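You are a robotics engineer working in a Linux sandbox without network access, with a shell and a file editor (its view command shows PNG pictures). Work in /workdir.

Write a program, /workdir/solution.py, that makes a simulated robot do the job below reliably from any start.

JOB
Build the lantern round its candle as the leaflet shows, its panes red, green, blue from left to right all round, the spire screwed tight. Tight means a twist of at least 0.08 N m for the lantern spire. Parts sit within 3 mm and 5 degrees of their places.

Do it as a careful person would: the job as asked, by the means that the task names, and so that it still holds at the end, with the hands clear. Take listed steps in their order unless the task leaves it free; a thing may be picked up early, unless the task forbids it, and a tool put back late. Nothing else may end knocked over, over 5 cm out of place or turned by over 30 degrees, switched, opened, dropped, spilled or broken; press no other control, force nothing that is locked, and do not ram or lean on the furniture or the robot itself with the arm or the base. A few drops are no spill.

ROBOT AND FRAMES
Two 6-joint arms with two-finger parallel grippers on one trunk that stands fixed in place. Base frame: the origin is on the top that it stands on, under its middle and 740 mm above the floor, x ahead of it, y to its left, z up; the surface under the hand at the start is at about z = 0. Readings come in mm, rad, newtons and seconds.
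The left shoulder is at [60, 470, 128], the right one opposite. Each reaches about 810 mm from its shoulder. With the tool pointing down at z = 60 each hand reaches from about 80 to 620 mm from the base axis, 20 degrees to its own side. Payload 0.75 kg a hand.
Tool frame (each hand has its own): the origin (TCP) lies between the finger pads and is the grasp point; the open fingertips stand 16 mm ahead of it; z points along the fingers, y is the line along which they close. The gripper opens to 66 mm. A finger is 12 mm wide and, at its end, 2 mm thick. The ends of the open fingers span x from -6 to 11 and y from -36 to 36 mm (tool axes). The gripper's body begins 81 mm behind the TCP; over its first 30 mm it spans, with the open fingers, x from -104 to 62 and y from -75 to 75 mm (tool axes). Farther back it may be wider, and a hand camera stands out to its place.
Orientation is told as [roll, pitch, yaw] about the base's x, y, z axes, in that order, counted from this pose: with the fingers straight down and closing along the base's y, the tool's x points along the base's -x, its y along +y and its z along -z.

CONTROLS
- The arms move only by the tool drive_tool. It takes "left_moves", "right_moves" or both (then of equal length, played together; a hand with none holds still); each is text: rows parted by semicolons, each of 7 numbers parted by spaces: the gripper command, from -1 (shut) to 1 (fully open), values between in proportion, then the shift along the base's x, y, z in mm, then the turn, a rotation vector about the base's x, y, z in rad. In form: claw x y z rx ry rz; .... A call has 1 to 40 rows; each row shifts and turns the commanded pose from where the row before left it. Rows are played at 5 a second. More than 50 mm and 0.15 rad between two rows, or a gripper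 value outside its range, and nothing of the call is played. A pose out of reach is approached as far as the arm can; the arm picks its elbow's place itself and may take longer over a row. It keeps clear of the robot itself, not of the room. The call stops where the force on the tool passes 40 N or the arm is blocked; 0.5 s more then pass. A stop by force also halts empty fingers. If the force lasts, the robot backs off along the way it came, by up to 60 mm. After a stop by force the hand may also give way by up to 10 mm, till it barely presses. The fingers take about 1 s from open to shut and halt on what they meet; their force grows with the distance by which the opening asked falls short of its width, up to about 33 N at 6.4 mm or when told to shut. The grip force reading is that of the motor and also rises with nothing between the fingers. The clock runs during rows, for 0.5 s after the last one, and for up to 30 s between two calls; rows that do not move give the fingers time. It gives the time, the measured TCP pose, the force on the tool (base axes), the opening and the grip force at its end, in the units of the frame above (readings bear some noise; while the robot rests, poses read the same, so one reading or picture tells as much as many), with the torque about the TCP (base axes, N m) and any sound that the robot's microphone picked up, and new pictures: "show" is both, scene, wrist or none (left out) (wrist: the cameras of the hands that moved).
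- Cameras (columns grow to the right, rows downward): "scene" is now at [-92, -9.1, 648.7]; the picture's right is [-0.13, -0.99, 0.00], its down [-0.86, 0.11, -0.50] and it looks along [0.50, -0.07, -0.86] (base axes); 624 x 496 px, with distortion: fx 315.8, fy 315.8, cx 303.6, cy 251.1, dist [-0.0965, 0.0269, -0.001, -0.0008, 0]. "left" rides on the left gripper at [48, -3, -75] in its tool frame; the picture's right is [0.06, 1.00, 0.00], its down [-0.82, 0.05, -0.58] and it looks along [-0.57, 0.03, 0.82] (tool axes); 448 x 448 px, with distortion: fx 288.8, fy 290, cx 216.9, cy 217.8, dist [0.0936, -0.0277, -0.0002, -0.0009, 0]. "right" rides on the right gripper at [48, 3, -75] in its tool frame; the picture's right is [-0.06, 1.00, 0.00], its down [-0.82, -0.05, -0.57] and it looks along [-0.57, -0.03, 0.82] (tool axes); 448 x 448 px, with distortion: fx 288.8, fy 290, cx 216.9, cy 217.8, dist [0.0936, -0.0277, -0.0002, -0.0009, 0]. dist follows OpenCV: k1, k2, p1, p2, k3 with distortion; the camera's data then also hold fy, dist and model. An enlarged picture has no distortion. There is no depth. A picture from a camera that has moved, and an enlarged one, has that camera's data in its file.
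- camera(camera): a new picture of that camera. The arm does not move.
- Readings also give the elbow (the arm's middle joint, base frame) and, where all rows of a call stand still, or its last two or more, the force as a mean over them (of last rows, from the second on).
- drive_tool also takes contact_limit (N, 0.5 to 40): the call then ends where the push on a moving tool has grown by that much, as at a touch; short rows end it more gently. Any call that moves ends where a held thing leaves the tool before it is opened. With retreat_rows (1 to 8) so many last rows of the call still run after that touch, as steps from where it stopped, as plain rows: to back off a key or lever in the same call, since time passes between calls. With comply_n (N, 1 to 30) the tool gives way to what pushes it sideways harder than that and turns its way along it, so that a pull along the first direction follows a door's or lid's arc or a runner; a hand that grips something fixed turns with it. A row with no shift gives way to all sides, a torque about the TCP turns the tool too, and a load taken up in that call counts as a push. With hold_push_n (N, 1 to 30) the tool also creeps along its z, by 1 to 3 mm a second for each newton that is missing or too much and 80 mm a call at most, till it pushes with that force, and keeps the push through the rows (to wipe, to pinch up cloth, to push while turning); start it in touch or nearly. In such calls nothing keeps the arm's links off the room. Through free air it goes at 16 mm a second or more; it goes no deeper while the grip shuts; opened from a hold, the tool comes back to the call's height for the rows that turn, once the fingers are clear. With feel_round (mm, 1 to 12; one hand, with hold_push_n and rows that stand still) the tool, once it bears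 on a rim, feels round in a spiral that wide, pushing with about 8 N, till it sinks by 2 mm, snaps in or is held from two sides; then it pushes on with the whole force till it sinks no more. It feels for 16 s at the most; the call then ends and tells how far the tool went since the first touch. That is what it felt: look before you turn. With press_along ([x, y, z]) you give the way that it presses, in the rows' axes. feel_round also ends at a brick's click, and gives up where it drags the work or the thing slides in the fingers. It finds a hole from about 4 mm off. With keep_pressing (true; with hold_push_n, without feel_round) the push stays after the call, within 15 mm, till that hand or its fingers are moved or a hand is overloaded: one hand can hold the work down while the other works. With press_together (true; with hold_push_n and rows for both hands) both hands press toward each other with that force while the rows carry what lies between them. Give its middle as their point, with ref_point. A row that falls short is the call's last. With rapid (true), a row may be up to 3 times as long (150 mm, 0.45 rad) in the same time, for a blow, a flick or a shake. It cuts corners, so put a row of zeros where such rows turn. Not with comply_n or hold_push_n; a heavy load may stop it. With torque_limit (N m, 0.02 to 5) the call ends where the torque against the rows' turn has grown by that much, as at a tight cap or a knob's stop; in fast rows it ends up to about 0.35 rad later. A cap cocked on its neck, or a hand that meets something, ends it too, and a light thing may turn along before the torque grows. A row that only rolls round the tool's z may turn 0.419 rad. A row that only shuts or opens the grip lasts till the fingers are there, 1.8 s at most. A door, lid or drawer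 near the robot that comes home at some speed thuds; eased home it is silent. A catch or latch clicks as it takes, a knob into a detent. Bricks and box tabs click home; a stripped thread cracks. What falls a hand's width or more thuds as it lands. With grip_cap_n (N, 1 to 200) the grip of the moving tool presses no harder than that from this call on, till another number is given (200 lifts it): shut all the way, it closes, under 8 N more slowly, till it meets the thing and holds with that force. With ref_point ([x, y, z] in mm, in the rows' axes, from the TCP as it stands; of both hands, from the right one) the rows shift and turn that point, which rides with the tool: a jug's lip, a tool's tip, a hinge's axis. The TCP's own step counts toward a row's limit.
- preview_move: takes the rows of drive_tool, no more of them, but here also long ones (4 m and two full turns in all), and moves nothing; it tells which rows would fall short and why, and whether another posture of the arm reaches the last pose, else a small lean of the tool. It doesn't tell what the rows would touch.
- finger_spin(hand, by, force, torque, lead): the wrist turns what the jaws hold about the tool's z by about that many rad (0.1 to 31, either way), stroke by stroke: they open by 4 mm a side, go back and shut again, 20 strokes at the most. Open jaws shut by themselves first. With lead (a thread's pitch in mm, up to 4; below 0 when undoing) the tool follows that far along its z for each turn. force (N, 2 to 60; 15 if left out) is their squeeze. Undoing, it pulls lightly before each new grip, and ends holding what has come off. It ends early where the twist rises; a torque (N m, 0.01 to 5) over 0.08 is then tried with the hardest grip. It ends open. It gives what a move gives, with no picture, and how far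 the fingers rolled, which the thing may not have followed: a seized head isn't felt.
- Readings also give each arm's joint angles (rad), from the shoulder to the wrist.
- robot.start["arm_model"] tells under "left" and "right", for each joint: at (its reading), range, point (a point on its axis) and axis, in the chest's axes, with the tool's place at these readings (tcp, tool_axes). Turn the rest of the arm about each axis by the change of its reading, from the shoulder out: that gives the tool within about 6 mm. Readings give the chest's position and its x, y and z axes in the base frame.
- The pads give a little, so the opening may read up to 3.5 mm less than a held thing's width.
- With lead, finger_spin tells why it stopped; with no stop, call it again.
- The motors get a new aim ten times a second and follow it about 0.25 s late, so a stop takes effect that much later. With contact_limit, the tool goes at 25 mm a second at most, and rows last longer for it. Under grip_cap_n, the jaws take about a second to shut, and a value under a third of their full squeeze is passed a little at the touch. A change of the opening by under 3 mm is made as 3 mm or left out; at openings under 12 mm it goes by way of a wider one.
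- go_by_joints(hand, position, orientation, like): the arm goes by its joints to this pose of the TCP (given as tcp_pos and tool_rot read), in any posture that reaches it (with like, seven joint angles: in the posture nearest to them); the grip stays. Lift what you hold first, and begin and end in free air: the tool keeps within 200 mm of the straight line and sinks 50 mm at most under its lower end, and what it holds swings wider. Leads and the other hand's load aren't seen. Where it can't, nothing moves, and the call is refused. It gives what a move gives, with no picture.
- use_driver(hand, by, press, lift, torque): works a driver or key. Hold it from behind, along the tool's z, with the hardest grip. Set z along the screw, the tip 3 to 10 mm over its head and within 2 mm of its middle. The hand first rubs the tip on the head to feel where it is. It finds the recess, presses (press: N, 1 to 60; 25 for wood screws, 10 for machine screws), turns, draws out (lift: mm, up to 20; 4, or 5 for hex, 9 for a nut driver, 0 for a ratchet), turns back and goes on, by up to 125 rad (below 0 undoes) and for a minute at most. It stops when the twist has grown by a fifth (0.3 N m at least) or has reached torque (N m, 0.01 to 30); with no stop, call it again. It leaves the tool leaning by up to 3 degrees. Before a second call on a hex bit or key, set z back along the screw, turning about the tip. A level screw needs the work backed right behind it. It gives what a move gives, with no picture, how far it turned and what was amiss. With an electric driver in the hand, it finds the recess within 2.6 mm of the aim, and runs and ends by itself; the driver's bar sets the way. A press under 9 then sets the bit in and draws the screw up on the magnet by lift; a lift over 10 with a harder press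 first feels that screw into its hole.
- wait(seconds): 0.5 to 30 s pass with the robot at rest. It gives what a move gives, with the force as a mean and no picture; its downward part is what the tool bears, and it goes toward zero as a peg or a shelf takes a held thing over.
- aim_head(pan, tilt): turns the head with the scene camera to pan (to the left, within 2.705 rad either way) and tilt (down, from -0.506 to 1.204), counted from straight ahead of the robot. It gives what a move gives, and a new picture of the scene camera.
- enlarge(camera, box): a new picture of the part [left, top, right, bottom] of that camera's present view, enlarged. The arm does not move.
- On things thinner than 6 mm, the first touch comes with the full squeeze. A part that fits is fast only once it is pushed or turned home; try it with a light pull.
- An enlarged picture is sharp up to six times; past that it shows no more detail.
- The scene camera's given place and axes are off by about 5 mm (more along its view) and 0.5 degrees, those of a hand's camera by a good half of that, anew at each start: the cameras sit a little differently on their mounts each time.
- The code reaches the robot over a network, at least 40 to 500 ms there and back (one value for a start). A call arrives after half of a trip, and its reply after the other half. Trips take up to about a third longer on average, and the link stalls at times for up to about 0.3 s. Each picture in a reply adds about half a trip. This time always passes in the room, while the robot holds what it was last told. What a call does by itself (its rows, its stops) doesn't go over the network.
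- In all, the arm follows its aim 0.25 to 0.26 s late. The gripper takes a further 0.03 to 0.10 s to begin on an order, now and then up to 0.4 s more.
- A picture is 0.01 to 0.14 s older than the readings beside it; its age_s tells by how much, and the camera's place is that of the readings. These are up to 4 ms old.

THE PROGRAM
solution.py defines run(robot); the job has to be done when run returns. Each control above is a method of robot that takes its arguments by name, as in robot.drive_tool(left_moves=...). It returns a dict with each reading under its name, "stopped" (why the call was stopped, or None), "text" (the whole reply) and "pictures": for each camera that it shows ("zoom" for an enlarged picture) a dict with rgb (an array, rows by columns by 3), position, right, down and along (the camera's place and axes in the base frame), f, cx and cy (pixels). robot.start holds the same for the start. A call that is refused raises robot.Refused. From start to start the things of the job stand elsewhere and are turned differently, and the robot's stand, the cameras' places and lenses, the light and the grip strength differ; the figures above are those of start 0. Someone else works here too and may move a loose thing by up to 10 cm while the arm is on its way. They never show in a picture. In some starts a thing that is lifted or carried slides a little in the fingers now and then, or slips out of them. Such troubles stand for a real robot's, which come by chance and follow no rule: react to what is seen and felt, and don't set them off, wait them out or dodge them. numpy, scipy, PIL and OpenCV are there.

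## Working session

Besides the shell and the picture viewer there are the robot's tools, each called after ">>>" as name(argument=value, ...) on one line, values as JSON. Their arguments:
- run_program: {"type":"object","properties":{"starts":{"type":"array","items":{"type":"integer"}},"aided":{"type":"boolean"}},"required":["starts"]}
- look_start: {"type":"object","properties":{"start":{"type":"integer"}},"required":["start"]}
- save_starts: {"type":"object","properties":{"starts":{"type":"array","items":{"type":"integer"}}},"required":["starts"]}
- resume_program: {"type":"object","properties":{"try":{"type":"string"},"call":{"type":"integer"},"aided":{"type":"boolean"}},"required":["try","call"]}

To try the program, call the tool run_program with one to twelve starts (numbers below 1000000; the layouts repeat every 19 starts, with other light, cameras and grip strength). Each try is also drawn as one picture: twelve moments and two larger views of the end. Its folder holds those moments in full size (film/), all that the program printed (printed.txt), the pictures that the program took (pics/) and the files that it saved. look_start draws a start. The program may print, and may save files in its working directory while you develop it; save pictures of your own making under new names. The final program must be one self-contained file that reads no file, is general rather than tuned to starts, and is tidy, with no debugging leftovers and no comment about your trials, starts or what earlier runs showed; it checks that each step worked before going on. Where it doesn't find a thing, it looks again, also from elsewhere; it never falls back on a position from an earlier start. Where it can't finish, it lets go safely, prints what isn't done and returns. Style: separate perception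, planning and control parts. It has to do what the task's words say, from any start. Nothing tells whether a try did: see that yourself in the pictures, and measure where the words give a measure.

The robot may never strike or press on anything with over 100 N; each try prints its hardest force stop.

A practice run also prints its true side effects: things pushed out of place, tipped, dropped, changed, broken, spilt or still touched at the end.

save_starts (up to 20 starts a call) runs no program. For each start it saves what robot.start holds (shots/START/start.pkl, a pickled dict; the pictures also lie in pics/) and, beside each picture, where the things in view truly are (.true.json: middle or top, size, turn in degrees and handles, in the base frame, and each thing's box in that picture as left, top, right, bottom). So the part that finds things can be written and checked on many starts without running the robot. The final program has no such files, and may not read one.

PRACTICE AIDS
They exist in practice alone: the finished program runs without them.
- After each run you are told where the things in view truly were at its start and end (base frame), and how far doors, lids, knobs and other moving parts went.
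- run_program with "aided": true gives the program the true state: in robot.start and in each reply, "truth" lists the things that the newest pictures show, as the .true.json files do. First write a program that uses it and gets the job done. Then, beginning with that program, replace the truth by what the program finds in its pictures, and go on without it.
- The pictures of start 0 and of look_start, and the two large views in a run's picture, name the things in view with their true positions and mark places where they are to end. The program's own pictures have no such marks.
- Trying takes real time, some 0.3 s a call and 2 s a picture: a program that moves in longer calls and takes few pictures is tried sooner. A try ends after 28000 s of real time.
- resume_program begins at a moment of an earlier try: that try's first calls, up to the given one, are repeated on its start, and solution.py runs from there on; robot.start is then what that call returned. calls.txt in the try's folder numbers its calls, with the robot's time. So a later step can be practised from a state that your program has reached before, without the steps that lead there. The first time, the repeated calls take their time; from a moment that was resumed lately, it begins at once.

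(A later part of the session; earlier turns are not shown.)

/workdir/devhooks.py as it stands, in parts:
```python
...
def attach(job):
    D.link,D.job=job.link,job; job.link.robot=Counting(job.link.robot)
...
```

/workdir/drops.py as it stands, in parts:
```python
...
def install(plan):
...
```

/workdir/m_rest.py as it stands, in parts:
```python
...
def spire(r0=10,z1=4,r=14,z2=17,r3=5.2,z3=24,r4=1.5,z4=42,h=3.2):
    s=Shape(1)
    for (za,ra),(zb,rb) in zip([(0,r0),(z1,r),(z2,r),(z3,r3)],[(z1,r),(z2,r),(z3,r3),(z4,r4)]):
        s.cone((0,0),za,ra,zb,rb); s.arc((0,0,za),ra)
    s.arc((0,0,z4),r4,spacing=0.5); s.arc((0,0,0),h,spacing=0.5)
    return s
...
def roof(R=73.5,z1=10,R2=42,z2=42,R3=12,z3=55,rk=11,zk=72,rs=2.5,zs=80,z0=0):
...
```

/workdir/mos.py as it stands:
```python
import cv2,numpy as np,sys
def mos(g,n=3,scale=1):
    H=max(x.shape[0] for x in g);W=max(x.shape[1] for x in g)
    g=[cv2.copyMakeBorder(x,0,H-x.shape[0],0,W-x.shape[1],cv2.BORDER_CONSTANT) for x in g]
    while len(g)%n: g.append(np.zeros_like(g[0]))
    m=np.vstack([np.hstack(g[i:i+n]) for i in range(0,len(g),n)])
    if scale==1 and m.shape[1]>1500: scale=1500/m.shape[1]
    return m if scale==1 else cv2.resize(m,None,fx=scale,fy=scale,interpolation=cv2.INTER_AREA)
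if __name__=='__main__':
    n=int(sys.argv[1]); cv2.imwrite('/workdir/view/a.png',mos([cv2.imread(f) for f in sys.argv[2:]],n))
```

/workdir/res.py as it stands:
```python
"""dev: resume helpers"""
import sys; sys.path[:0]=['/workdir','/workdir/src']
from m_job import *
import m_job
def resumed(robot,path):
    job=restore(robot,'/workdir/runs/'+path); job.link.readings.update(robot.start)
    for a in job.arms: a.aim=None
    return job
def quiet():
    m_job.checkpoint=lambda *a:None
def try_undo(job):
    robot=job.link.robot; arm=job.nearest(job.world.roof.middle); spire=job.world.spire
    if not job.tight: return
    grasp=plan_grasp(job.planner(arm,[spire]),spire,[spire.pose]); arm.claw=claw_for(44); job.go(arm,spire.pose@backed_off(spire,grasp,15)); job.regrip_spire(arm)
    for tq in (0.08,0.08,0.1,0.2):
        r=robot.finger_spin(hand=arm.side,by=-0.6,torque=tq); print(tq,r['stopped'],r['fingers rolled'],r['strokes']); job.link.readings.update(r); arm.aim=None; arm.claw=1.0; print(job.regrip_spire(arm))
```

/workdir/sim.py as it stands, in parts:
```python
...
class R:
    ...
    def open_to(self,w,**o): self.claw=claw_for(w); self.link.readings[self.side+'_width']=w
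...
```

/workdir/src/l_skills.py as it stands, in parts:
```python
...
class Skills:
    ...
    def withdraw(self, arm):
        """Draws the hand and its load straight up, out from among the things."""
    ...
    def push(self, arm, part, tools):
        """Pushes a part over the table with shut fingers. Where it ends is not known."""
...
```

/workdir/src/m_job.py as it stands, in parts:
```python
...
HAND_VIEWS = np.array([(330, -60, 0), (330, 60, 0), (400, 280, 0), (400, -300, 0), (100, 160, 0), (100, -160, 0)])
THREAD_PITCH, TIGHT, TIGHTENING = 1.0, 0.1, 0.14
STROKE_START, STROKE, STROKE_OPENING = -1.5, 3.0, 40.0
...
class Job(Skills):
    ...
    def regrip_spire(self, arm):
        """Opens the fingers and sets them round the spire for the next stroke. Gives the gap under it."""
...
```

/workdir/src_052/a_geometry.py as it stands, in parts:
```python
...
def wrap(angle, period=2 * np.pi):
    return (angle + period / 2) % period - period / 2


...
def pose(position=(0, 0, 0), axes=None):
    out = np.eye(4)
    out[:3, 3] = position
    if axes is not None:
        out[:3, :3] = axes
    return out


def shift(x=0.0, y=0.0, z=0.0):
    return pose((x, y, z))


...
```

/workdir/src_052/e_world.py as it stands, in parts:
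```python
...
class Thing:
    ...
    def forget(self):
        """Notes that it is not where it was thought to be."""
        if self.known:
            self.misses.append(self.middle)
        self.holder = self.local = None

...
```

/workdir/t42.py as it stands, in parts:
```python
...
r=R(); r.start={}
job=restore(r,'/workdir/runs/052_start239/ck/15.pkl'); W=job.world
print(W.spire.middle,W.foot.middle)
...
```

>>> resume_program(try="054_start239", call=532)

```text
start 239: the program ran to its end; ended at 1585 s after 98 calls; force stops 0; side effects: none; picture: runs/055_start239/film.png
truly, at the start (base frame, mm): lantern foot middle [195.0, -107.0, 17.0], turned -5.0 degrees; candle stub middle [348.0, 355.0, 30.0], turned -104.0 degrees; lantern post middle [348.0, 149.0, 66.0], turned 5.0 degrees; lantern post middle [353.0, 89.0, 66.0], turned 5.0 degrees; lantern post middle [359.0, 29.0, 66.0], turned 5.0 degrees; lantern post middle [407.0, 155.0, 66.0], turned 5.0 degrees; lantern post middle [413.0, 95.0, 66.0], turned 5.0 degrees; lantern post middle [419.0, 35.0, 66.0], turned 5.0 degrees; red pane middle [297.0, -398.0, 57.0], turned -88.0 degrees; green pane middle [370.0, -477.0, 57.0], turned -88.0 degrees; blue pane middle [294.0, -316.0, 57.0], turned -88.0 degrees; red pane middle [364.0, -313.0, 57.0], turned -88.0 degrees; green pane middle [300.0, -480.0, 57.0], turned -88.0 degrees; blue pane middle [367.0, -395.0, 57.0], turned -88.0 degrees; lantern roof middle [522.0, -295.0, 40.0], turned -152.0 degrees; lantern spire middle [193.0, 103.0, 14.0], turned -53.0 degrees
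truly, at the end (base frame, mm): lantern foot middle [183.0, -33.0, 17.0], turned 4.0 degrees; lantern post middle [178.0, 26.0, 73.0], turned -26.0 degrees; lantern post middle [129.0, -7.0, 73.0], turned -86.0 degrees; lantern post middle [133.0, -67.0, 73.0], turned -26.0 degrees; green pane middle [153.0, 9.0, 80.0], turned -146.0 degrees; blue pane middle [131.0, -37.0, 80.0], turned 95.0 degrees; lantern roof middle [183.0, -33.0, 160.0], turned -112.0 degrees; lantern spire middle [183.0, -33.0, 212.0], turned 150.0 degrees; post block middle [383.0, 92.0, 13.0], turned -84.0 degrees; leaflet middle [563.0, 62.0, 133.0], turned -89.0 degrees; pane block middle [331.0, -396.0, 14.0], turned -88.0 degrees
4.0 0.14 the twist at the wrist rose to the torque asked for 0.227 2 None gap 0.07
-0.8 0.14 None -0.803 1 None gap 0.05
4.0 0.14 the twist at the wrist rose to the torque asked for 0.89 2 None gap 0.12
-0.8 0.12 None -0.803 2 None gap 0.14
4.0 0.14 the twist at the wrist rose to the torque asked for 0.873 2 None gap 0.09
-0.8 0.1 None -0.803 1 None gap 0.14
4.0 0.2 the twist at the wrist rose to the torque asked for 2.74 3 None gap -0.03
-0.8 0.18 None -0.803 1 None gap 0.30
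4.0 0.2 the twist at the wrist rose to the torque asked for 1.222 2 None gap 0.06
-0.8 0.14 None -0.803 1 None gap 0.00
4.0 0.3 the twist at the wrist rose to the torque asked for 1.902 3 None gap 0.11
-0.8 0.24 None -0.803 1 None gap 0.14
4.0 0.45 the twist at the wrist rose to the torque asked for 1.902 3 None gap 0.08
-0.8 0.3 None -0.803 1 None gap 0.26
```

```bash
cd /workdir && cat > solution.py <<'EOF'
import sys; sys.path[:0]=['/workdir','/workdir/src']
from res import *
def run(robot):
    job=resumed(robot,'052_start239/ck/15.pkl'); quiet(); W=job.world; arm=job.arms[1]
    W.spire.put(W.roof.pose@SPIRE_SEAT,W.roof)
    def truth(full=False):
        T=robot.camera(camera='right')['truth']; g=lambda s:[t for t in T if s in t['name']][0]
        if full: print(g('spire'))
        return 'spire-roof %.1f roof %.1f z %.2f'%(wrap(g('spire')['yaw']-g('roof')['yaw'],360),g('roof')['yaw'],g('spire')['centre'][2])
    def spin(by,tq,**k):
        r=robot.finger_spin(hand=arm.side,by=by,torque=tq,**k); job.link.readings.update(r); arm.aim=None; arm.claw=1.0
        job.regrip_spire(arm); print(by,tq,str(r['stopped'])[:30],r['fingers rolled'],r['strokes'],r.get('sound'),truth())
    job.regrip_spire(arm); print(truth(True))
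    spin(4.0,.14,lead=1.0); spin(-0.8,.1,force=30); spin(4.0,.14,lead=1.0); spin(4.0,.2,lead=1.0); spin(4.0,.3,lead=1.0); spin(-0.8,.12,force=30); spin(-0.8,.2,force=30);spin(4.0,.45,lead=1.0); spin(4.0,.7,lead=1.0)
EOF
```

```text
(no output)
```

>>> resume_program(try="054_start239", call=532, aided=true)

```text
start 239: the program ran to its end; ended at 1513 s after 75 calls; force stops 0; side effects: none; picture: runs/056_start239/film.png
truly, at the start (base frame, mm): lantern foot middle [195.0, -107.0, 17.0], turned -5.0 degrees; candle stub middle [348.0, 355.0, 30.0], turned -104.0 degrees; lantern post middle [348.0, 149.0, 66.0], turned 5.0 degrees; lantern post middle [353.0, 89.0, 66.0], turned 5.0 degrees; lantern post middle [359.0, 29.0, 66.0], turned 5.0 degrees; lantern post middle [407.0, 155.0, 66.0], turned 5.0 degrees; lantern post middle [413.0, 95.0, 66.0], turned 5.0 degrees; lantern post middle [419.0, 35.0, 66.0], turned 5.0 degrees; red pane middle [297.0, -398.0, 57.0], turned -88.0 degrees; green pane middle [370.0, -477.0, 57.0], turned -88.0 degrees; blue pane middle [294.0, -316.0, 57.0], turned -88.0 degrees; red pane middle [364.0, -313.0, 57.0], turned -88.0 degrees; green pane middle [300.0, -480.0, 57.0], turned -88.0 degrees; blue pane middle [367.0, -395.0, 57.0], turned -88.0 degrees; lantern roof middle [522.0, -295.0, 40.0], turned -152.0 degrees; lantern spire middle [193.0, 103.0, 14.0], turned -53.0 degrees
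truly, at the end (base frame, mm): lantern foot middle [183.0, -33.0, 17.0], turned 4.0 degrees; lantern post middle [179.0, 27.0, 73.0], turned -26.0 degrees; lantern post middle [129.0, -7.0, 73.0], turned -86.0 degrees; lantern post middle [133.0, -66.0, 73.0], turned -26.0 degrees; green pane middle [155.0, 10.0, 80.0], turned -146.0 degrees; blue pane middle [131.0, -37.0, 80.0], turned 94.0 degrees; lantern roof middle [183.0, -33.0, 160.0], turned -119.0 degrees; lantern spire middle [183.0, -33.0, 212.0], turned 106.0 degrees; post block middle [383.0, 92.0, 13.0], turned -84.0 degrees; leaflet middle [563.0, 62.0, 133.0], turned -89.0 degrees; pane block middle [331.0, -396.0, 14.0], turned -88.0 degrees
{'name': 'lantern spire', 'centre': [183.0, -33.0, 212.0], 'size': [28.0, 28.0, 42.0], 'yaw': 107.0, 'tilt': 0, 'foot_top_z': [191.0, 233.0]}
spire-roof -134.0 roof -119.0 z 212.00
4.0 0.14 the twist at the wrist rose to 0.227 2 None spire-roof -135.0 roof -118.0 z 212.00
-0.8 0.1 the twist at the wrist rose to -0.209 2 None spire-roof -123.0 roof -117.0 z 212.00
4.0 0.14 the twist at the wrist rose to 0.209 2 None spire-roof -135.0 roof -117.0 z 212.00
4.0 0.2 the twist at the wrist rose to 0.489 2 None spire-roof -135.0 roof -118.0 z 212.00
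4.0 0.3 the twist at the wrist rose to 1.658 4 None spire-roof -134.0 roof -120.0 z 212.00
-0.8 0.12 the twist at the wrist rose to -0.314 2 None spire-roof -118.0 roof -115.0 z 212.00
-0.8 0.2 None -0.803 1 None spire-roof -82.0 roof -114.0 z 212.00
4.0 0.45 it turns too hard, or the stro 2.234 3 None spire-roof -135.0 roof -120.0 z 212.00
4.0 0.7 the twist at the wrist rose to 1.937 3 None spire-roof -135.0 roof -119.0 z 212.00
```

```bash
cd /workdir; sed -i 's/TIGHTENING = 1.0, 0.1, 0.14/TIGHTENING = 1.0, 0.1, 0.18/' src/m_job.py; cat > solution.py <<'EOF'
import sys; sys.path[:0]=['/workdir','/workdir/src']
from res import *
def run(robot):
    job=resumed(robot,'052_start239/ck/15.pkl'); quiet()
    old=m_job.carrying_grips; push=Skills.push
    m_job.carrying_grips=lambda p:[(0,shift(x=2000))]
    def p(s,*a): m_job.carrying_grips=old; push(s,*a)
    Skills.push=p
    job.world.spire.forget(); job.arms[1].open_to(30); job.withdraw(job.arms[1]); job.run()
EOF
```

```text
(no output)
```

>>> resume_program(try="052_start239", call=367)

```text
start 239: the program ran to its end; ended at 1190 s after 144 calls; force stops 0; side effects: none; picture: runs/057_start239/film.png
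truly, at the start (base frame, mm): lantern foot middle [195.0, -107.0, 17.0], turned -5.0 degrees; candle stub middle [348.0, 355.0, 30.0], turned -104.0 degrees; lantern post middle [348.0, 149.0, 66.0], turned 5.0 degrees; lantern post middle [353.0, 89.0, 66.0], turned 5.0 degrees; lantern post middle [359.0, 29.0, 66.0], turned 5.0 degrees; lantern post middle [407.0, 155.0, 66.0], turned 5.0 degrees; lantern post middle [413.0, 95.0, 66.0], turned 5.0 degrees; lantern post middle [419.0, 35.0, 66.0], turned 5.0 degrees; red pane middle [297.0, -398.0, 57.0], turned -88.0 degrees; green pane middle [370.0, -477.0, 57.0], turned -88.0 degrees; blue pane middle [294.0, -316.0, 57.0], turned -88.0 degrees; red pane middle [364.0, -313.0, 57.0], turned -88.0 degrees; green pane middle [300.0, -480.0, 57.0], turned -88.0 degrees; blue pane middle [367.0, -395.0, 57.0], turned -88.0 degrees; lantern roof middle [522.0, -295.0, 40.0], turned -152.0 degrees; lantern spire middle [193.0, 103.0, 14.0], turned -53.0 degrees
truly, at the end (base frame, mm): lantern foot middle [183.0, -33.0, 17.0], turned 4.0 degrees; lantern post middle [237.0, -60.0, 73.0], turned -146.0 degrees; lantern post middle [187.0, -93.0, 73.0], turned -86.0 degrees; lantern post middle [179.0, 27.0, 73.0], turned -26.0 degrees; lantern post middle [129.0, -7.0, 73.0], turned -86.0 degrees; lantern post middle [133.0, -66.0, 73.0], turned -25.0 degrees; green pane middle [212.0, -76.0, 80.0], turned 33.0 degrees; red pane middle [160.0, -79.0, 80.0], turned -26.0 degrees; green pane middle [154.0, 10.0, 80.0], turned -146.0 degrees; blue pane middle [131.0, -36.0, 80.0], turned 94.0 degrees; lantern roof middle [183.0, -33.0, 160.0], turned -118.0 degrees; lantern spire middle [183.0, -33.0, 212.0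], turned 171.0 degrees; pane block middle [331.0, -396.0, 14.0], turned -88.0 degrees
The lantern is built.
```

```bash
cd /workdir && grep -vE "== |stroke|regrip|\] roof|over|lower" runs/057_start239/log.txt | cut -c1-150 | head -40
```

```text
 879.0 c365 [1] search spire [0.7  0.55 0.62 0.52 0.63 0.56] sup 0.94 n 0 
 879.0 c365 found spire [427.18 -20.42  10.79] 115.88 
 891.3 c368 [2] spire sup 0.95 n 307 [-11.72   6.39  -0.53   2.02   1.17  -0.17]
 915.1 c374 pushed [ 1.29 -0.    2.08  0.34 -0.11 -0.17] [ 4.4  6.1 -1.5]
 925.8 c379 [3] search spire [0.77 0.59 0.61 0.5  0.55 0.66] sup 0.93 n 0 
 925.8 c379 found spire [384.09 -45.34  10.78] 115.89 
 937.1 c382 [4] spire sup 0.96 n 310 [-11.09   5.73  -0.26   0.41   0.08   0.8 ]
 937.1 c382 lay out right 12 [array([380., -60.]), array([350., -90.]), array([ 395., -105.])]
 943.9 c385 [5] spire sup 0.88 n 267 [0.68 1.04 0.46 0.17 0.07 0.37]
 947.6 c386 at spire [ 0.52  0.36 -0.22  0.14  0.12  0.06] tilt 0.18
 949.2 c387 width 26.90
 957.6 c391 [6] held spire sup 0.89 n 210 [ 0.02 -0.66  1.75 -0.06 -0.03 -0.32]
 961.6 c392   down [ 0.59 -0.65  0.29 -0.38  0.08 -0.19] [ 2.3 -0.8  6.1]
 965.1 c395 [7] spire sup 0.96 n 290 [ 0.47  0.18 -0.49  0.17  0.1   0.02]
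 971.8 c398 [8] spire sup 0.92 n 263 [0.52 0.65 0.29 0.21 0.12 0.36]
 975.6 c399 at spire [-0.56  0.53 -1.23 -0.12 -0.02  0.04] tilt 27.96
 977.2 c400 width 26.90
 986.4 c404 [9] held spire sup 0.90 n 196 [-0.18 -2.25  0.23 -0.06  0.4  -0.08]
 990.2 c405   down [-0.11 -0.07 -0.45 -0.07  0.14  0.08] [-5.7 -4.5  4.7]
 993.8 c408 [10] spire sup 0.96 n 272 [ 0.47  0.01 -0.58 -0.21 -0.64 -0.  ]
1001.0 c411 [11] spire sup 0.85 n 212 [-0.34  0.54  0.35  0.26  0.59  0.  ]
1005.2 c412 at spire [ 0.17 -0.36  0.12  0.16  0.05 -0.18] tilt 0.21
1006.9 c413 width 28.10
1014.4 c417 [12] held spire sup 0.98 n 226 [-0.76  0.14  2.28 -0.16 -0.14 -0.01]
1026.2 c425   lifted 2.69 followed True
1035.7 c431 [17] spire sup 0.95 n 225 [-1.76 -0.35 -0.24 -0.55 -0.14 -0.  ]
1047.1 c437 [19] spire sup 0.97 n 233 [-0.04 -0.06 -0.26  0.03 -0.11  0.  ]
1058.0 c443 [21] spire sup 0.95 n 226 [-0.07 -0.06 -0.6   0.04 -0.    0.  ]
1069.3 c449 [23] spire sup 0.95 n 227 [ 0.04  0.02 -0.45  0.03 -0.01 -0.  ]
1082.1 c456 [25] spire sup 0.95 n 227 [-0.01  0.   -0.47  0.01 -0.02 -0.  ]
1092.9 c462 [27] spire sup 0.96 n 230 [-0.04 -0.03 -0.43 -0.03  0.05  0.  ]
1103.7 c468 [29] spire sup 0.95 n 229 [-0.04  0.01 -0.57  0.01 -0.01  0.  ]
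1116.8 c470 finger_spin 4.00 2 None
1123.3 c475 [31] spire sup 0.95 n 227 [-0.04  0.06 -0.43  0.01 -0.05 -0.  ]
1142.6 c477 finger_spin 0.61 2 None
1147.2 c482 [33] spire sup 0.93 n 223 [ 0.07 -0.02 -0.15  0.07  0.1   0.  ]
1156.8 c486 [34] foot sup 0.83 n 534 [ 1.97 -1.38 -3.61 -1.58 -0.51 -0.63]
1156.8 c487 roof error [-1.43 -1.82  1.55  1.05 -0.52 -3.97]
1166.7 c491 at spire [ 0.    0.11  1.98  0.31 -0.12 -0.06] tilt 0.31
1168.3 c492 width 27.10
```

```bash
cd /workdir; cat > solution.py <<'EOF'
import sys; sys.path[:0]=['/workdir','/workdir/src']
from m_job import *
import drops
def run(robot):
    rng=np.random.default_rng(int(abs(np.sum(robot.start['left_joint angles']))*1e3+robot.start['pictures']['scene']['rgb'].sum())%100000)
    plan={('post',int(rng.integers(2,7))):float(rng.uniform(.12,.6)),('roof',1):float(rng.uniform(.15,.45)),('spire',2):float(rng.uniform(.15,.6))}
    drops.install(plan); job=Job(robot); attach(job); log(plan); job.run()
EOF
```

```text
(no output)
```

>>> run_program(starts=[300,301,302,303,304,305])

```text
start 300: the program ran to its end; ended at 1302 s after 862 calls; force stops 0; side effects: none; picture: runs/058_start300/film.png
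truly, at the start (base frame, mm): lantern foot middle [274.0, 0.0, 17.0], turned -162.0 degrees; candle stub middle [128.0, 60.0, 30.0], turned 133.0 degrees; lantern post middle [328.0, 274.0, 66.0], turned 4.0 degrees; lantern post middle [332.0, 215.0, 66.0], turned 4.0 degrees; lantern post middle [336.0, 155.0, 66.0], turned 4.0 degrees; lantern post middle [388.0, 279.0, 66.0], turned 4.0 degrees; lantern post middle [392.0, 219.0, 66.0], turned 4.0 degrees; lantern post middle [396.0, 159.0, 66.0], turned 4.0 degrees; red pane middle [176.0, -300.0, 57.0], turned -75.0 degrees; green pane middle [264.0, -362.0, 57.0], turned -75.0 degrees; blue pane middle [156.0, -220.0, 57.0], turned -75.0 degrees; red pane middle [223.0, -203.0, 57.0], turned -75.0 degrees; green pane middle [197.0, -379.0, 57.0], turned -75.0 degrees; blue pane middle [244.0, -282.0, 57.0], turned -75.0 degrees; lantern roof middle [425.0, -296.0, 40.0], turned -51.0 degrees; lantern spire middle [170.0, 273.0, 14.0], turned 18.0 degrees
truly, at the end (base frame, mm): lantern foot middle [188.0, -25.0, 17.0], turned -163.0 degrees; candle stub middle [188.0, -25.0, 46.0], turned 121.0 degrees; lantern post middle [229.0, 19.0, 73.0], turned 48.0 degrees; lantern post middle [246.0, -38.0, 73.0], turned -133.0 degrees; lantern post middle [205.0, -82.0, 73.0], turned -72.0 degrees; lantern post middle [345.0, 254.0, 34.0], turned 5.0 degrees; lantern post middle [129.0, -12.0, 73.0], turned -73.0 degrees; lantern post middle [147.0, -69.0, 73.0], turned -133.0 degrees; red pane middle [176.0, -300.0, 57.0], turned -75.0 degrees; green pane middle [264.0, -362.0, 57.0], turned -75.0 degrees; blue pane middle [156.0, -220.0, 57.0], turned -75.0 degrees; red pane middle [223.0, -203.0, 57.0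], turned -75.0 degrees; green pane middle [197.0, -379.0, 57.0], turned -75.0 degrees; blue pane middle [244.0, -282.0, 57.0], turned -75.0 degrees; lantern roof middle [425.0, -296.0, 40.0], turned -51.0 degrees; lantern spire middle [170.0, 273.0, 14.0], turned 18.0 degrees
Trouble: dropped for test.
Trouble: the post is not where it was.
Trouble: the post is not where it was.
Trouble: the post is not where it was.
Trouble: the post is not where it was.
Trouble: the post is not where it was.
Trouble: the post is not where it was.
Trouble: the post is not where it was.
Trouble: the post is not where it was.
Trouble: the post is not where it was.
Not done: set post 6 in its socket; slide in pane 1 (red); slide in pane 2 (green); slide in pane 3 (blue); slide in pane 4 (red); slide in pane 5 (green); slide in pane 6 (blue); put the roof on; screw the spire tight; centre the roof

start 301: the program ran to its end; ended at 1690 s after 850 calls; force stops 0; side effects: none; picture: runs/058_start301/film.png
truly, at the start (base frame, mm): lantern foot middle [325.0, 91.0, 17.0], turned -123.0 degrees; candle stub middle [164.0, 47.0, 30.0], turned 72.0 degrees; lantern post middle [324.0, 424.0, 66.0], turned 32.0 degrees; lantern post middle [356.0, 373.0, 66.0], turned 32.0 degrees; lantern post middle [388.0, 322.0, 66.0], turned 32.0 degrees; lantern post middle [375.0, 455.0, 66.0], turned 32.0 degrees; lantern post middle [407.0, 405.0, 66.0], turned 32.0 degrees; lantern post middle [438.0, 354.0, 66.0], turned 32.0 degrees; red pane middle [223.0, -267.0, 57.0], turned -61.0 degrees; green pane middle [324.0, -306.0, 57.0], turned -61.0 degrees; blue pane middle [184.0, -195.0, 57.0], turned -61.0 degrees; red pane middle [245.0, -162.0, 57.0],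 turned -61.0 degrees; green pane middle [263.0, -339.0, 57.0], turned -61.0 degrees; blue pane middle [285.0, -234.0, 57.0], turned -61.0 degrees; lantern roof middle [513.0, -175.0, 40.0], turned -62.0 degrees; lantern spire middle [123.0, 246.0, 14.0], turned 41.0 degrees
truly, at the end (base frame, mm): lantern foot middle [185.0, -22.0, 17.0], turned -112.0 degrees; lantern post middle [232.0, 14.0, 73.0], turned 38.0 degrees; lantern post middle [240.0, -45.0, 73.0], turned 98.0 degrees; lantern post middle [193.0, -82.0, 73.0], turned -82.0 degrees; lantern post middle [176.0, 37.0, 73.0], turned -22.0 degrees; lantern post middle [129.0, 0.0, 73.0], turned -83.0 degrees; lantern post middle [137.0, -59.0, 73.0], turned -142.0 degrees; green pane middle [165.0, -71.0, 80.0], turned -22.0 degrees; blue pane middle [216.0, -63.0, 80.0], turned 38.0 degrees; red pane middle [133.0, -30.0, 80.0], turned 97.0 degrees; blue pane middle [153.0, 18.0, 80.0], turned -142.0 degrees; lantern roof middle [184.0, -23.0, 160.0], turned 8.0 degrees; post block middle [381.0, 389.0, 13.0], turned -58.0 degrees; pane block middle [252.0, -252.0, 14.0], turned -62.0 degrees
Trouble: dropped for test.
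Trouble: the roof is not where it was.
Trouble: dropped for test.
Trouble: dropped for test.
Trouble: the spire is not where it was.
Trouble: the spire is not where it was.
Trouble: the spire is not where it was.
Trouble: the spire is not where it was.
Trouble: the spire is not where it was.
Trouble: the spire is not where it was.
Trouble: the spire is not where it was.
Trouble: the spire is not where it was.
Trouble: the spire is not where it was.
Not done: screw the spire tight; centre the roof

start 302: the program ran to its end; ended at 1419 s after 925 calls; force stops 0; side effects: none; picture: runs/058_start302/film.png
truly, at the start (base frame, mm): lantern foot middle [243.0, 145.0, 17.0], turned 19.0 degrees; candle stub middle [297.0, -16.0, 30.0], turned 4.0 degrees; lantern post middle [339.0, 490.0, 66.0], turned 11.0 degrees; lantern post middle [351.0, 431.0, 66.0], turned 11.0 degrees; lantern post middle [362.0, 372.0, 66.0], turned 11.0 degrees; lantern post middle [398.0, 502.0, 66.0], turned 11.0 degrees; lantern post middle [410.0, 443.0, 66.0], turned 11.0 degrees; lantern post middle [421.0, 384.0, 66.0], turned 11.0 degrees; red pane middle [198.0, -218.0, 57.0], turned -93.0 degrees; green pane middle [264.0, -303.0, 57.0], turned -93.0 degrees; blue pane middle [202.0, -136.0, 57.0], turned -93.0 degrees; red pane middle [272.0, -139.0, 57.0], turned -93.0 degrees; green pane middle [194.0, -300.0, 57.0], turned -93.0 degrees; blue pane middle [268.0, -221.0, 57.0], turned -93.0 degrees; lantern roof middle [415.0, -216.0, 40.0], turned -37.0 degrees; lantern spire middle [92.0, 263.0, 14.0], turned 3.0 degrees
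truly, at the end (base frame, mm): lantern foot middle [163.0, 23.0, 17.0], turned 58.0 degrees; candle stub middle [164.0, 23.0, 46.0], turned 33.0 degrees; lantern post middle [112.0, 55.0, 73.0], turned -92.0 degrees; lantern post middle [111.0, -5.0, 73.0], turned -153.0 degrees; lantern post middle [162.0, -37.0, 73.0], turned -90.0 degrees; lantern post middle [166.0, 83.0, 73.0], turned -152.0 degrees; lantern post middle [216.0, 52.0, 73.0], turned 28.0 degrees; lantern post middle [215.0, -8.0, 73.0], turned -32.0 degrees; red pane middle [191.0, 67.0, 80.0], turned 148.0 degrees; green pane middle [139.0, 69.0, 80.0], turned 28.0 degrees; blue pane middle [215.0, 22.0, 80.0], turned -92.0 degrees; red pane middle [136.0, -21.0, 80.0], turned -31.0 degrees; green pane middle [188.0, -22.0, 80.0], turned 28.0 degrees; blue pane middle [111.0, 25.0, 80.0], turned 88.0 degrees; lantern roof middle [318.0, -91.0, 53.0], turned -10.0 degrees; lantern spire middle [92.0, 263.0, 14.0], turned 3.0 degrees
Trouble: dropped for test.
Trouble: dropped for test.
Trouble: the roof is not where it was.
Trouble: the roof is not where it was.
Trouble: the roof is not where it was.
Trouble: the roof is not where it was.
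Trouble: the roof is not where it was.
Trouble: the roof is not where it was.
Trouble: the roof is not where it was.
Trouble: the roof is not where it was.
Trouble: the roof is not where it was.
Not done: put the roof on; screw the spire tight; centre the roof

start 303: the program ran to its end; ended at 1025 s after 622 calls; force stops 0; side effects: none; picture: runs/058_start303/film.png
truly, at the start (base frame, mm): lantern foot middle [324.0, 76.0, 17.0], turned -106.0 degrees; candle stub middle [99.0, 285.0, 30.0], turned 98.0 degrees; lantern post middle [347.0, 454.0, 66.0], turned 15.0 degrees; lantern post middle [362.0, 396.0, 66.0], turned 15.0 degrees; lantern post middle [377.0, 337.0, 66.0], turned 15.0 degrees; lantern post middle [405.0, 469.0, 66.0], turned 15.0 degrees; lantern post middle [420.0, 411.0, 66.0], turned 15.0 degrees; lantern post middle [435.0, 353.0, 66.0], turned 15.0 degrees; red pane middle [227.0, -214.0, 57.0], turned -98.0 degrees; green pane middle [284.0, -305.0, 57.0], turned -98.0 degrees; blue pane middle [239.0, -133.0, 57.0], turned -98.0 degrees; red pane middle [308.0, -143.0, 57.0], turned -98.0 degrees; green pane middle [215.0, -295.0, 57.0], turned -98.0 degrees; blue pane middle [296.0, -224.0, 57.0], turned -98.0 degrees; lantern roof middle [545.0, -31.0, 40.0], turned 46.0 degrees; lantern spire middle [32.0, 262.0, 14.0], turned -170.0 degrees
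truly, at the end (base frame, mm): lantern foot middle [176.0, 8.0, 17.0], turned -122.0 degrees; lantern post middle [125.0, 40.0, 73.0], turned -92.0 degrees; lantern post middle [226.0, -24.0, 73.0], turned -32.0 degrees; lantern post middle [174.0, -52.0, 73.0], turned -92.0 degrees; lantern post middle [177.0, 68.0, 73.0], turned -32.0 degrees; lantern post middle [229.0, 36.0, 73.0], turned 28.0 degrees; lantern post middle [122.0, -20.0, 73.0], turned -32.0 degrees; green pane middle [203.0, 52.0, 80.0], turned -32.0 degrees; red pane middle [124.0, 10.0, 80.0], turned 88.0 degrees; blue pane middle [151.0, 54.0, 80.0], turned -153.0 degrees; lantern roof middle [175.0, 8.0, 160.0], turned 58.0 degrees; lantern spire middle [175.0, 8.0, 212.0], turned -78.0 degrees; post block middle [391.0, 403.0, 13.0], turned -75.0 degrees; pane block middle [261.0, -219.0, 14.0], turned -98.0 degrees; leaflet middle [585.0, 338.0, 133.0], turned -89.0 degrees
Trouble: dropped for test.
Trouble: the post is not where it was.
Trouble: dropped for test.
Trouble: dropped for test.
The lantern is built.

start 304: the program ran to its end; ended at 1268 s after 696 calls; force stops 0; side effects: none; picture: runs/058_start304/film.png
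truly, at the start (base frame, mm): lantern foot middle [207.0, 67.0, 17.0], turned -107.0 degrees; candle stub middle [135.0, -138.0, 30.0], turned -128.0 degrees; lantern post middle [204.0, 327.0, 66.0], turned 15.0 degrees; lantern post middle [219.0, 269.0, 66.0], turned 15.0 degrees; lantern post middle [234.0, 211.0, 66.0], turned 15.0 degrees; lantern post middle [262.0, 343.0, 66.0], turned 15.0 degrees; lantern post middle [277.0, 285.0, 66.0], turned 15.0 degrees; lantern post middle [292.0, 227.0, 66.0], turned 15.0 degrees; red pane middle [219.0, -301.0, 57.0], turned -124.0 degrees; green pane middle [231.0, -408.0, 57.0], turned -124.0 degrees; blue pane middle [264.0, -233.0, 57.0], turned -124.0 degrees; red pane middle [322.0, -271.0, 57.0], turned -124.0 degrees; green pane middle [173.0, -369.0, 57.0], turned -124.0 degrees; blue pane middle [277.0, -340.0, 57.0], turned -124.0 degrees; lantern roof middle [499.0, -228.0, 40.0], turned 82.0 degrees; lantern spire middle [79.0, 208.0, 14.0], turned -166.0 degrees
truly, at the end (base frame, mm): lantern foot middle [171.0, -14.0, 17.0], turned -116.0 degrees; candle stub middle [171.0, -14.0, 46.0], turned -154.0 degrees; lantern post middle [138.0, 253.0, 8.0], turned 135.0 degrees; lantern post middle [121.0, -48.0, 73.0], turned -25.0 degrees; lantern post middle [175.0, -74.0, 73.0], turned -86.0 degrees; lantern post middle [262.0, 343.0, 66.0], turned 15.0 degrees; lantern post middle [220.0, 20.0, 73.0], turned 34.0 degrees; lantern post middle [225.0, -40.0, 73.0], turned -146.0 degrees; red pane middle [219.0, -301.0, 57.0], turned -124.0 degrees; green pane middle [231.0, -408.0, 57.0], turned -124.0 degrees; blue pane middle [264.0, -233.0, 57.0], turned -124.0 degrees; red pane middle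 [322.0, -271.0, 57.0], turned -124.0 degrees; green pane middle [173.0, -369.0, 57.0], turned -124.0 degrees; blue pane middle [277.0, -340.0, 57.0], turned -124.0 degrees; lantern roof middle [499.0, -228.0, 40.0], turned 82.0 degrees; lantern spire middle [78.0, 210.0, 14.0], turned 105.0 degrees
Trouble: dropped for test.
Trouble: the post is not where it was.
Trouble: the post is not where it was.
Trouble: the post is not where it was.
Trouble: the post is not where it was.
Trouble: neither hand can get at the post.
Trouble: neither hand can get at the post.
Trouble: the post is not where it was.
Trouble: the post is not where it was.
Trouble: the post is not where it was.
Not done: set post 5 in its socket; set post 6 in its socket; slide in pane 1 (red); slide in pane 2 (green); slide in pane 3 (blue); slide in pane 4 (red); slide in pane 5 (green); slide in pane 6 (blue); put the roof on; screw the spire tight; centre the roof

start 305: the program ran to its end; ended at 1337 s after 853 calls; force stops 0; side effects: none; picture: runs/058_start305/film.png
truly, at the start (base frame, mm): lantern foot middle [226.0, -33.0, 17.0], turned -172.0 degrees; candle stub middle [368.0, 191.0, 30.0], turned -87.0 degrees; lantern post middle [225.0, 326.0, 66.0], turned -5.0 degrees; lantern post middle [219.0, 266.0, 66.0], turned -5.0 degrees; lantern post middle [214.0, 207.0, 66.0], turned -5.0 degrees; lantern post middle [284.0, 321.0, 66.0], turned -5.0 degrees; lantern post middle [279.0, 261.0, 66.0], turned -5.0 degrees; lantern post middle [274.0, 201.0, 66.0], turned -5.0 degrees; red pane middle [179.0, -326.0, 57.0], turned -77.0 degrees; green pane middle [266.0, -390.0, 57.0], turned -77.0 degrees; blue pane middle [162.0, -246.0, 57.0],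 turned -77.0 degrees; red pane middle [230.0, -230.0, 57.0], turned -77.0 degrees; green pane middle [197.0, -406.0, 57.0], turned -77.0 degrees; blue pane middle [248.0, -310.0, 57.0], turned -77.0 degrees; lantern roof middle [469.0, -254.0, 40.0], turned -32.0 degrees; lantern spire middle [90.0, 40.0, 14.0], turned 2.0 degrees
truly, at the end (base frame, mm): lantern foot middle [197.0, -27.0, 17.0], turned -169.0 degrees; candle stub middle [197.0, -27.0, 46.0], turned -105.0 degrees; lantern post middle [239.0, 268.0, 82.0], turned -19.0 degrees; lantern post middle [152.0, -66.0, 73.0], turned -18.0 degrees; lantern post middle [208.0, -85.0, 73.0], turned -79.0 degrees; lantern post middle [284.0, 321.0, 66.0], turned -5.0 degrees; lantern post middle [242.0, 13.0, 73.0], turned -79.0 degrees; lantern post middle [254.0, -47.0, 73.0], turned -139.0 degrees; red pane middle [179.0, -326.0, 57.0], turned -77.0 degrees; green pane middle [266.0, -390.0, 57.0], turned -77.0 degrees; blue pane middle [162.0, -246.0, 57.0], turned -77.0 degrees; red pane middle [230.0, -230.0, 57.0], turned -77.0 degrees; green pane middle [197.0, -406.0, 57.0], turned -77.0 degrees; blue pane middle [248.0, -310.0, 57.0], turned -77.0 degrees; lantern roof middle [469.0, -254.0, 40.0], turned -32.0 degrees; lantern spire middle [372.0, -65.0, 21.0], turned 87.0 degrees
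Trouble: dropped for test.
Trouble: the post is not where it was.
Trouble: the post is not where it was.
Trouble: the post is not where it was.
Trouble: the post is not where it was.
Trouble: the post is not where it was.
Trouble: the post is not where it was.
Trouble: the post is not where it was.
Trouble: the post is not where it was.
Trouble: the post is not where it was.
Not done: set post 5 in its socket; set post 6 in its socket; slide in pane 1 (red); slide in pane 2 (green); slide in pane 3 (blue); slide in pane 4 (red); slide in pane 5 (green); slide in pane 6 (blue); put the roof on; screw the spire tight; centre the roof
```

```bash
cd /workdir; python - <<'EOF'
import cv2,glob,numpy as np
ims=[]
for s in (300,301,302,304,305):
    f=sorted(glob.glob(f'/workdir/runs/058_start{s}/pics/*scene.png'))[-3]
    im=cv2.imread(f)[90:400,110:530]; im=cv2.resize(im,None,fx=1.25,fy=1.25); cv2.putText(im,str(s),(5,25),0,.8,(0,0,255),2); ims.append(im)
ims.append(ims[0]*0)
cv2.imwrite('/workdir/view/a.png',np.vstack([np.hstack(ims[:3]),np.hstack(ims[3:])]))
EOF
for s in 300 301 302 303 304 305; do echo "-- $s"; grep -E "DROP|found (post|spire|roof)" runs/058_start$s/log.txt | grep -v "post rack" | sed -n '3,12p' | cut -c1-90; done
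```

```text
-- 300
 344.0 c196 DROP post [359.36 200.8  143.6 ]
1091.5 c726 found post [574.59 618.9    8.99] 88.46 
1284.8 c855 found post [598.04 665.94   8.45] 89.24 
-- 301
 219.6 c102 DROP post [370.44 310.64 141.44]
 245.2 c118 found post [444.69 256.62   8.04] 89.83 
 810.5 c397 found roof [ 472.04 -132.27   40.  ] 0.00 
 829.3 c405 DROP roof [ 412.17 -106.19  215.5 ]
 842.0 c413 found roof [361.65 -64.77  40.  ] 0.00 
 937.9 c454 DROP spire [238.05 -45.5  272.  ]
 951.4 c465 found spire [292.67  29.81  14.07] 89.76 
 996.7 c487 found spire [ 300.19 -255.38   10.95] 115.29 
1036.4 c509 found spire [ 326.41 -304.03   10.94] 115.34 
1146.8 c569 found spire [306.53 -60.71  14.08] 89.73 
-- 302
 285.5 c149 DROP post [386.18 236.71 153.88]
 296.0 c157 found post [324.69 289.98   7.92] 90.00 
 691.6 c384 DROP roof [325.3  -82.62 210.45]
-- 303
 239.6 c135 DROP post [355.75 164.68 158.42]
 408.5 c258 found post [410.22  98.36   8.09] 90.17 
 768.8 c470 DROP roof [384.96  20.36 189.77]
 781.3 c478 found roof [404.53  21.07  40.  ] 0.00 
 853.1 c518 DROP spire [135.22  65.75 248.65]
 864.2 c526 found spire [  2.03 189.95  14.05] 89.83 
-- 304
 350.0 c172 DROP post [217.16 264.06 149.43]
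 483.1 c257 found post [457.13 665.12   8.29] 90.38 
 742.2 c408 found post [408.06 651.44   8.22] 89.57 
 880.3 c484 found post [333.6  560.03   8.02] 89.86 
 925.6 c508 found post [211.69 366.02   8.04] 89.83 
-- 305
 354.9 c195 DROP post [242.3  268.1  151.19]
 977.3 c616 found post [313.72 234.15   8.19] 90.28 
```

View /workdir/view/a.png

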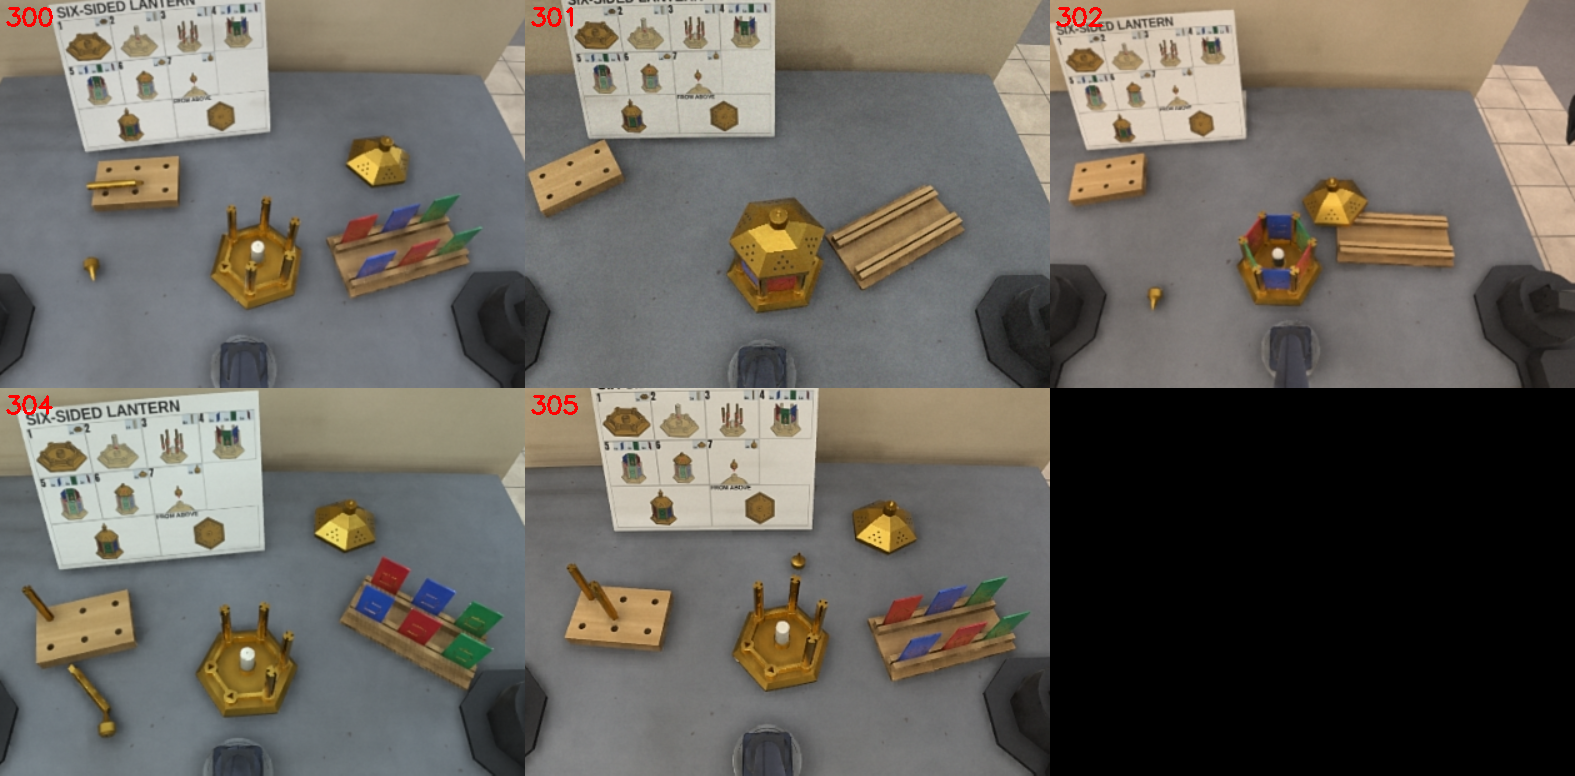

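```bash
cd /workdir && grep -A75 "DROP spire" runs/058_start301/log.txt | grep -vE "== |search spire.*sup 0\.[0-4]" | cut -c1-150 | head -48; echo; grep -A16 "DROP post" runs/058_start304/log.txt | cut -c1-130; cat ov.py
```

```text
 937.9 c454 DROP spire [238.05 -45.5  272.  ]
 941.0 c456 TROUBLE dropped for test
 941.0 c456   from drop < new_align < enter < fit_spire
 951.4 c464 [111] search spire [0.62 0.69 0.71 0.75 0.88] sup 0.58 n 0 
 951.4 c465 found spire [292.67  29.81  14.07] 89.76 
 964.4 c468 [113] spire sup 0.04 n 12 [-24.19   3.6    0.02  -0.04  -0.05  -8.81]
 964.4 c468 TROUBLE the spire is not where it was
 964.4 c468   from sight < spot < lay_out < stand < fetch < fit_spire
 996.7 c486 [124] search spire [0.64 0.76 0.66 0.68 0.66 0.6 ] sup 0.68 n 0 
 996.7 c487 [125] search spire [0.64 0.76 0.66 0.68 0.66 0.6 ] sup 0.55 n 0 
 996.7 c487 found spire [ 300.19 -255.38   10.95] 115.29 
1008.8 c490 [126] spire sup 0.22 n 30 [ -0.6  -16.78   0.02  -1.01  -0.64  -2.48]
1008.8 c490 TROUBLE the spire is not where it was
1008.8 c490   from sight < spot < lay_out < stand < fetch < fit_spire
1026.6 c502 [132] search spire [0.83 0.66 0.54 0.58 0.87 0.79] sup 0.50 n 0 
1026.6 c504 [134] search spire [0.83 0.66 0.54 0.58 0.87 0.79] sup 0.50 n 0 
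1036.4 c508 [137] search spire [0.79 0.78 0.48 0.36 0.53 0.47] sup 0.70 n 0 
1036.4 c509 found spire [ 326.41 -304.03   10.94] 115.34 
1049.9 c512 [139] spire sup 0.21 n 25 [ -2.07 -16.32   0.09   1.8    0.7    1.  ]
1049.9 c512 TROUBLE the spire is not where it was
1049.9 c512   from sight < spot < lay_out < stand < fetch < fit_spire
1111.9 c546 [152] search spire [0.62 0.59 0.49 0.46 0.   0.77] sup 0.50 n 0 
1146.8 c568 [158] search spire [0.47 0.6  0.47 0.46 0.   0.53] sup 0.62 n 0 
1146.8 c569 [159] search spire [0.47 0.6  0.47 0.46 0.   0.53] sup 0.64 n 0 
1146.8 c569 found spire [306.53 -60.71  14.08] 89.73 
1166.8 c574 [160] spire sup 0.06 n 20 [-20.84   6.32   0.27   0.14  -0.24 -10.38]
1166.8 c574 TROUBLE the spire is not where it was
1166.8 c574   from sight < spot < lay_out < stand < fetch < fit_spire

 350.0 c172 DROP post [217.16 264.06 149.43]
 353.1 c174 TROUBLE dropped for test
 353.1 c174   from drop < new_align < enter < insert < fit < fit_post < <lambda>
 360.1 c179 [43] post rack sup 0.98 n 471 [-0.21 -1.31 -1.5   0.07  0.02 -1.09]
 360.1 c180 [44] place post 0.00 0.33 sup 0.07 n 9 [ -0.82   4.63   0.     0.17  -0.05 -56.12]
 360.1 c180 [45] place post 0.01 0.81 sup 0.05 n 8 [ -1.23   3.07   0.    -0.36   0.24 -59.82]
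 360.1 c180 [46] place post 0.05 0.98 sup 0.09 n 21 [  3.86  -1.02  -0.89   0.46  -0.19 -18.33]
 360.1 c180 [47] place post 0.00 0.26 sup 0.21 n 54 [ 3.41 -9.78 -0.42 -0.12  0.39 42.12]
 360.1 c180 [48] place post 0.00 0.43 sup 0.09 n 20 [ -6.02   7.86  -0.44   1.17  -0.21 -50.27]
 367.6 c183 [49] post rack sup 0.97 n 323 [-1.37  0.93 -0.1  -0.17  0.19 -0.14]
 367.6 c184 [50] place post 0.10 0.84 sup 0.12 n 33 [ -2.99  -0.55   0.1   -0.86  -0.06 -65.44]
 367.6 c184 [51] place post 0.11 0.95 sup 0.14 n 32 [-3.58  1.67 -0.02  0.54 -0.09 18.4 ]
 367.6 c184 [52] place post 0.19 0.90 sup 0.19 n 52 [-0.01 -3.87  0.11 -0.2  -0.31 28.61]
 367.6 c184 [53] place post 0.08 0.56 sup 0.11 n 29 [ -1.62   2.34  -0.04   0.3   -0.02 -11.75]
 367.6 c184 [54] place post 0.10 0.73 sup 0.15 n 26 [ -1.98  -2.23  -0.    -0.23  -0.06 -18.04]
 375.4 c188 [55] search post [0.61 0.63 0.51 0.   0.41 0.32] sup 0.45 n 0 
 375.4 c189 [56] search post [0.61 0.63 0.51 0.   0.41 0.32] sup 0.51 n 0 
"""ov.py run start n n n ... : mosaic of overlays"""
import sys,glob,cv2
from mos import mos
d=glob.glob(f'/workdir/runs/{int(sys.argv[1]):03d}_start{sys.argv[2]}')[0]
g=[cv2.imread(f'{d}/ov/{int(n):03d}.jpg') for n in sys.argv[3:]]
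cv2.imwrite('/workdir/view/a.png',mos(g,min(len(g),4 if len(g)>6 or len(g)==4 else 3)))
```

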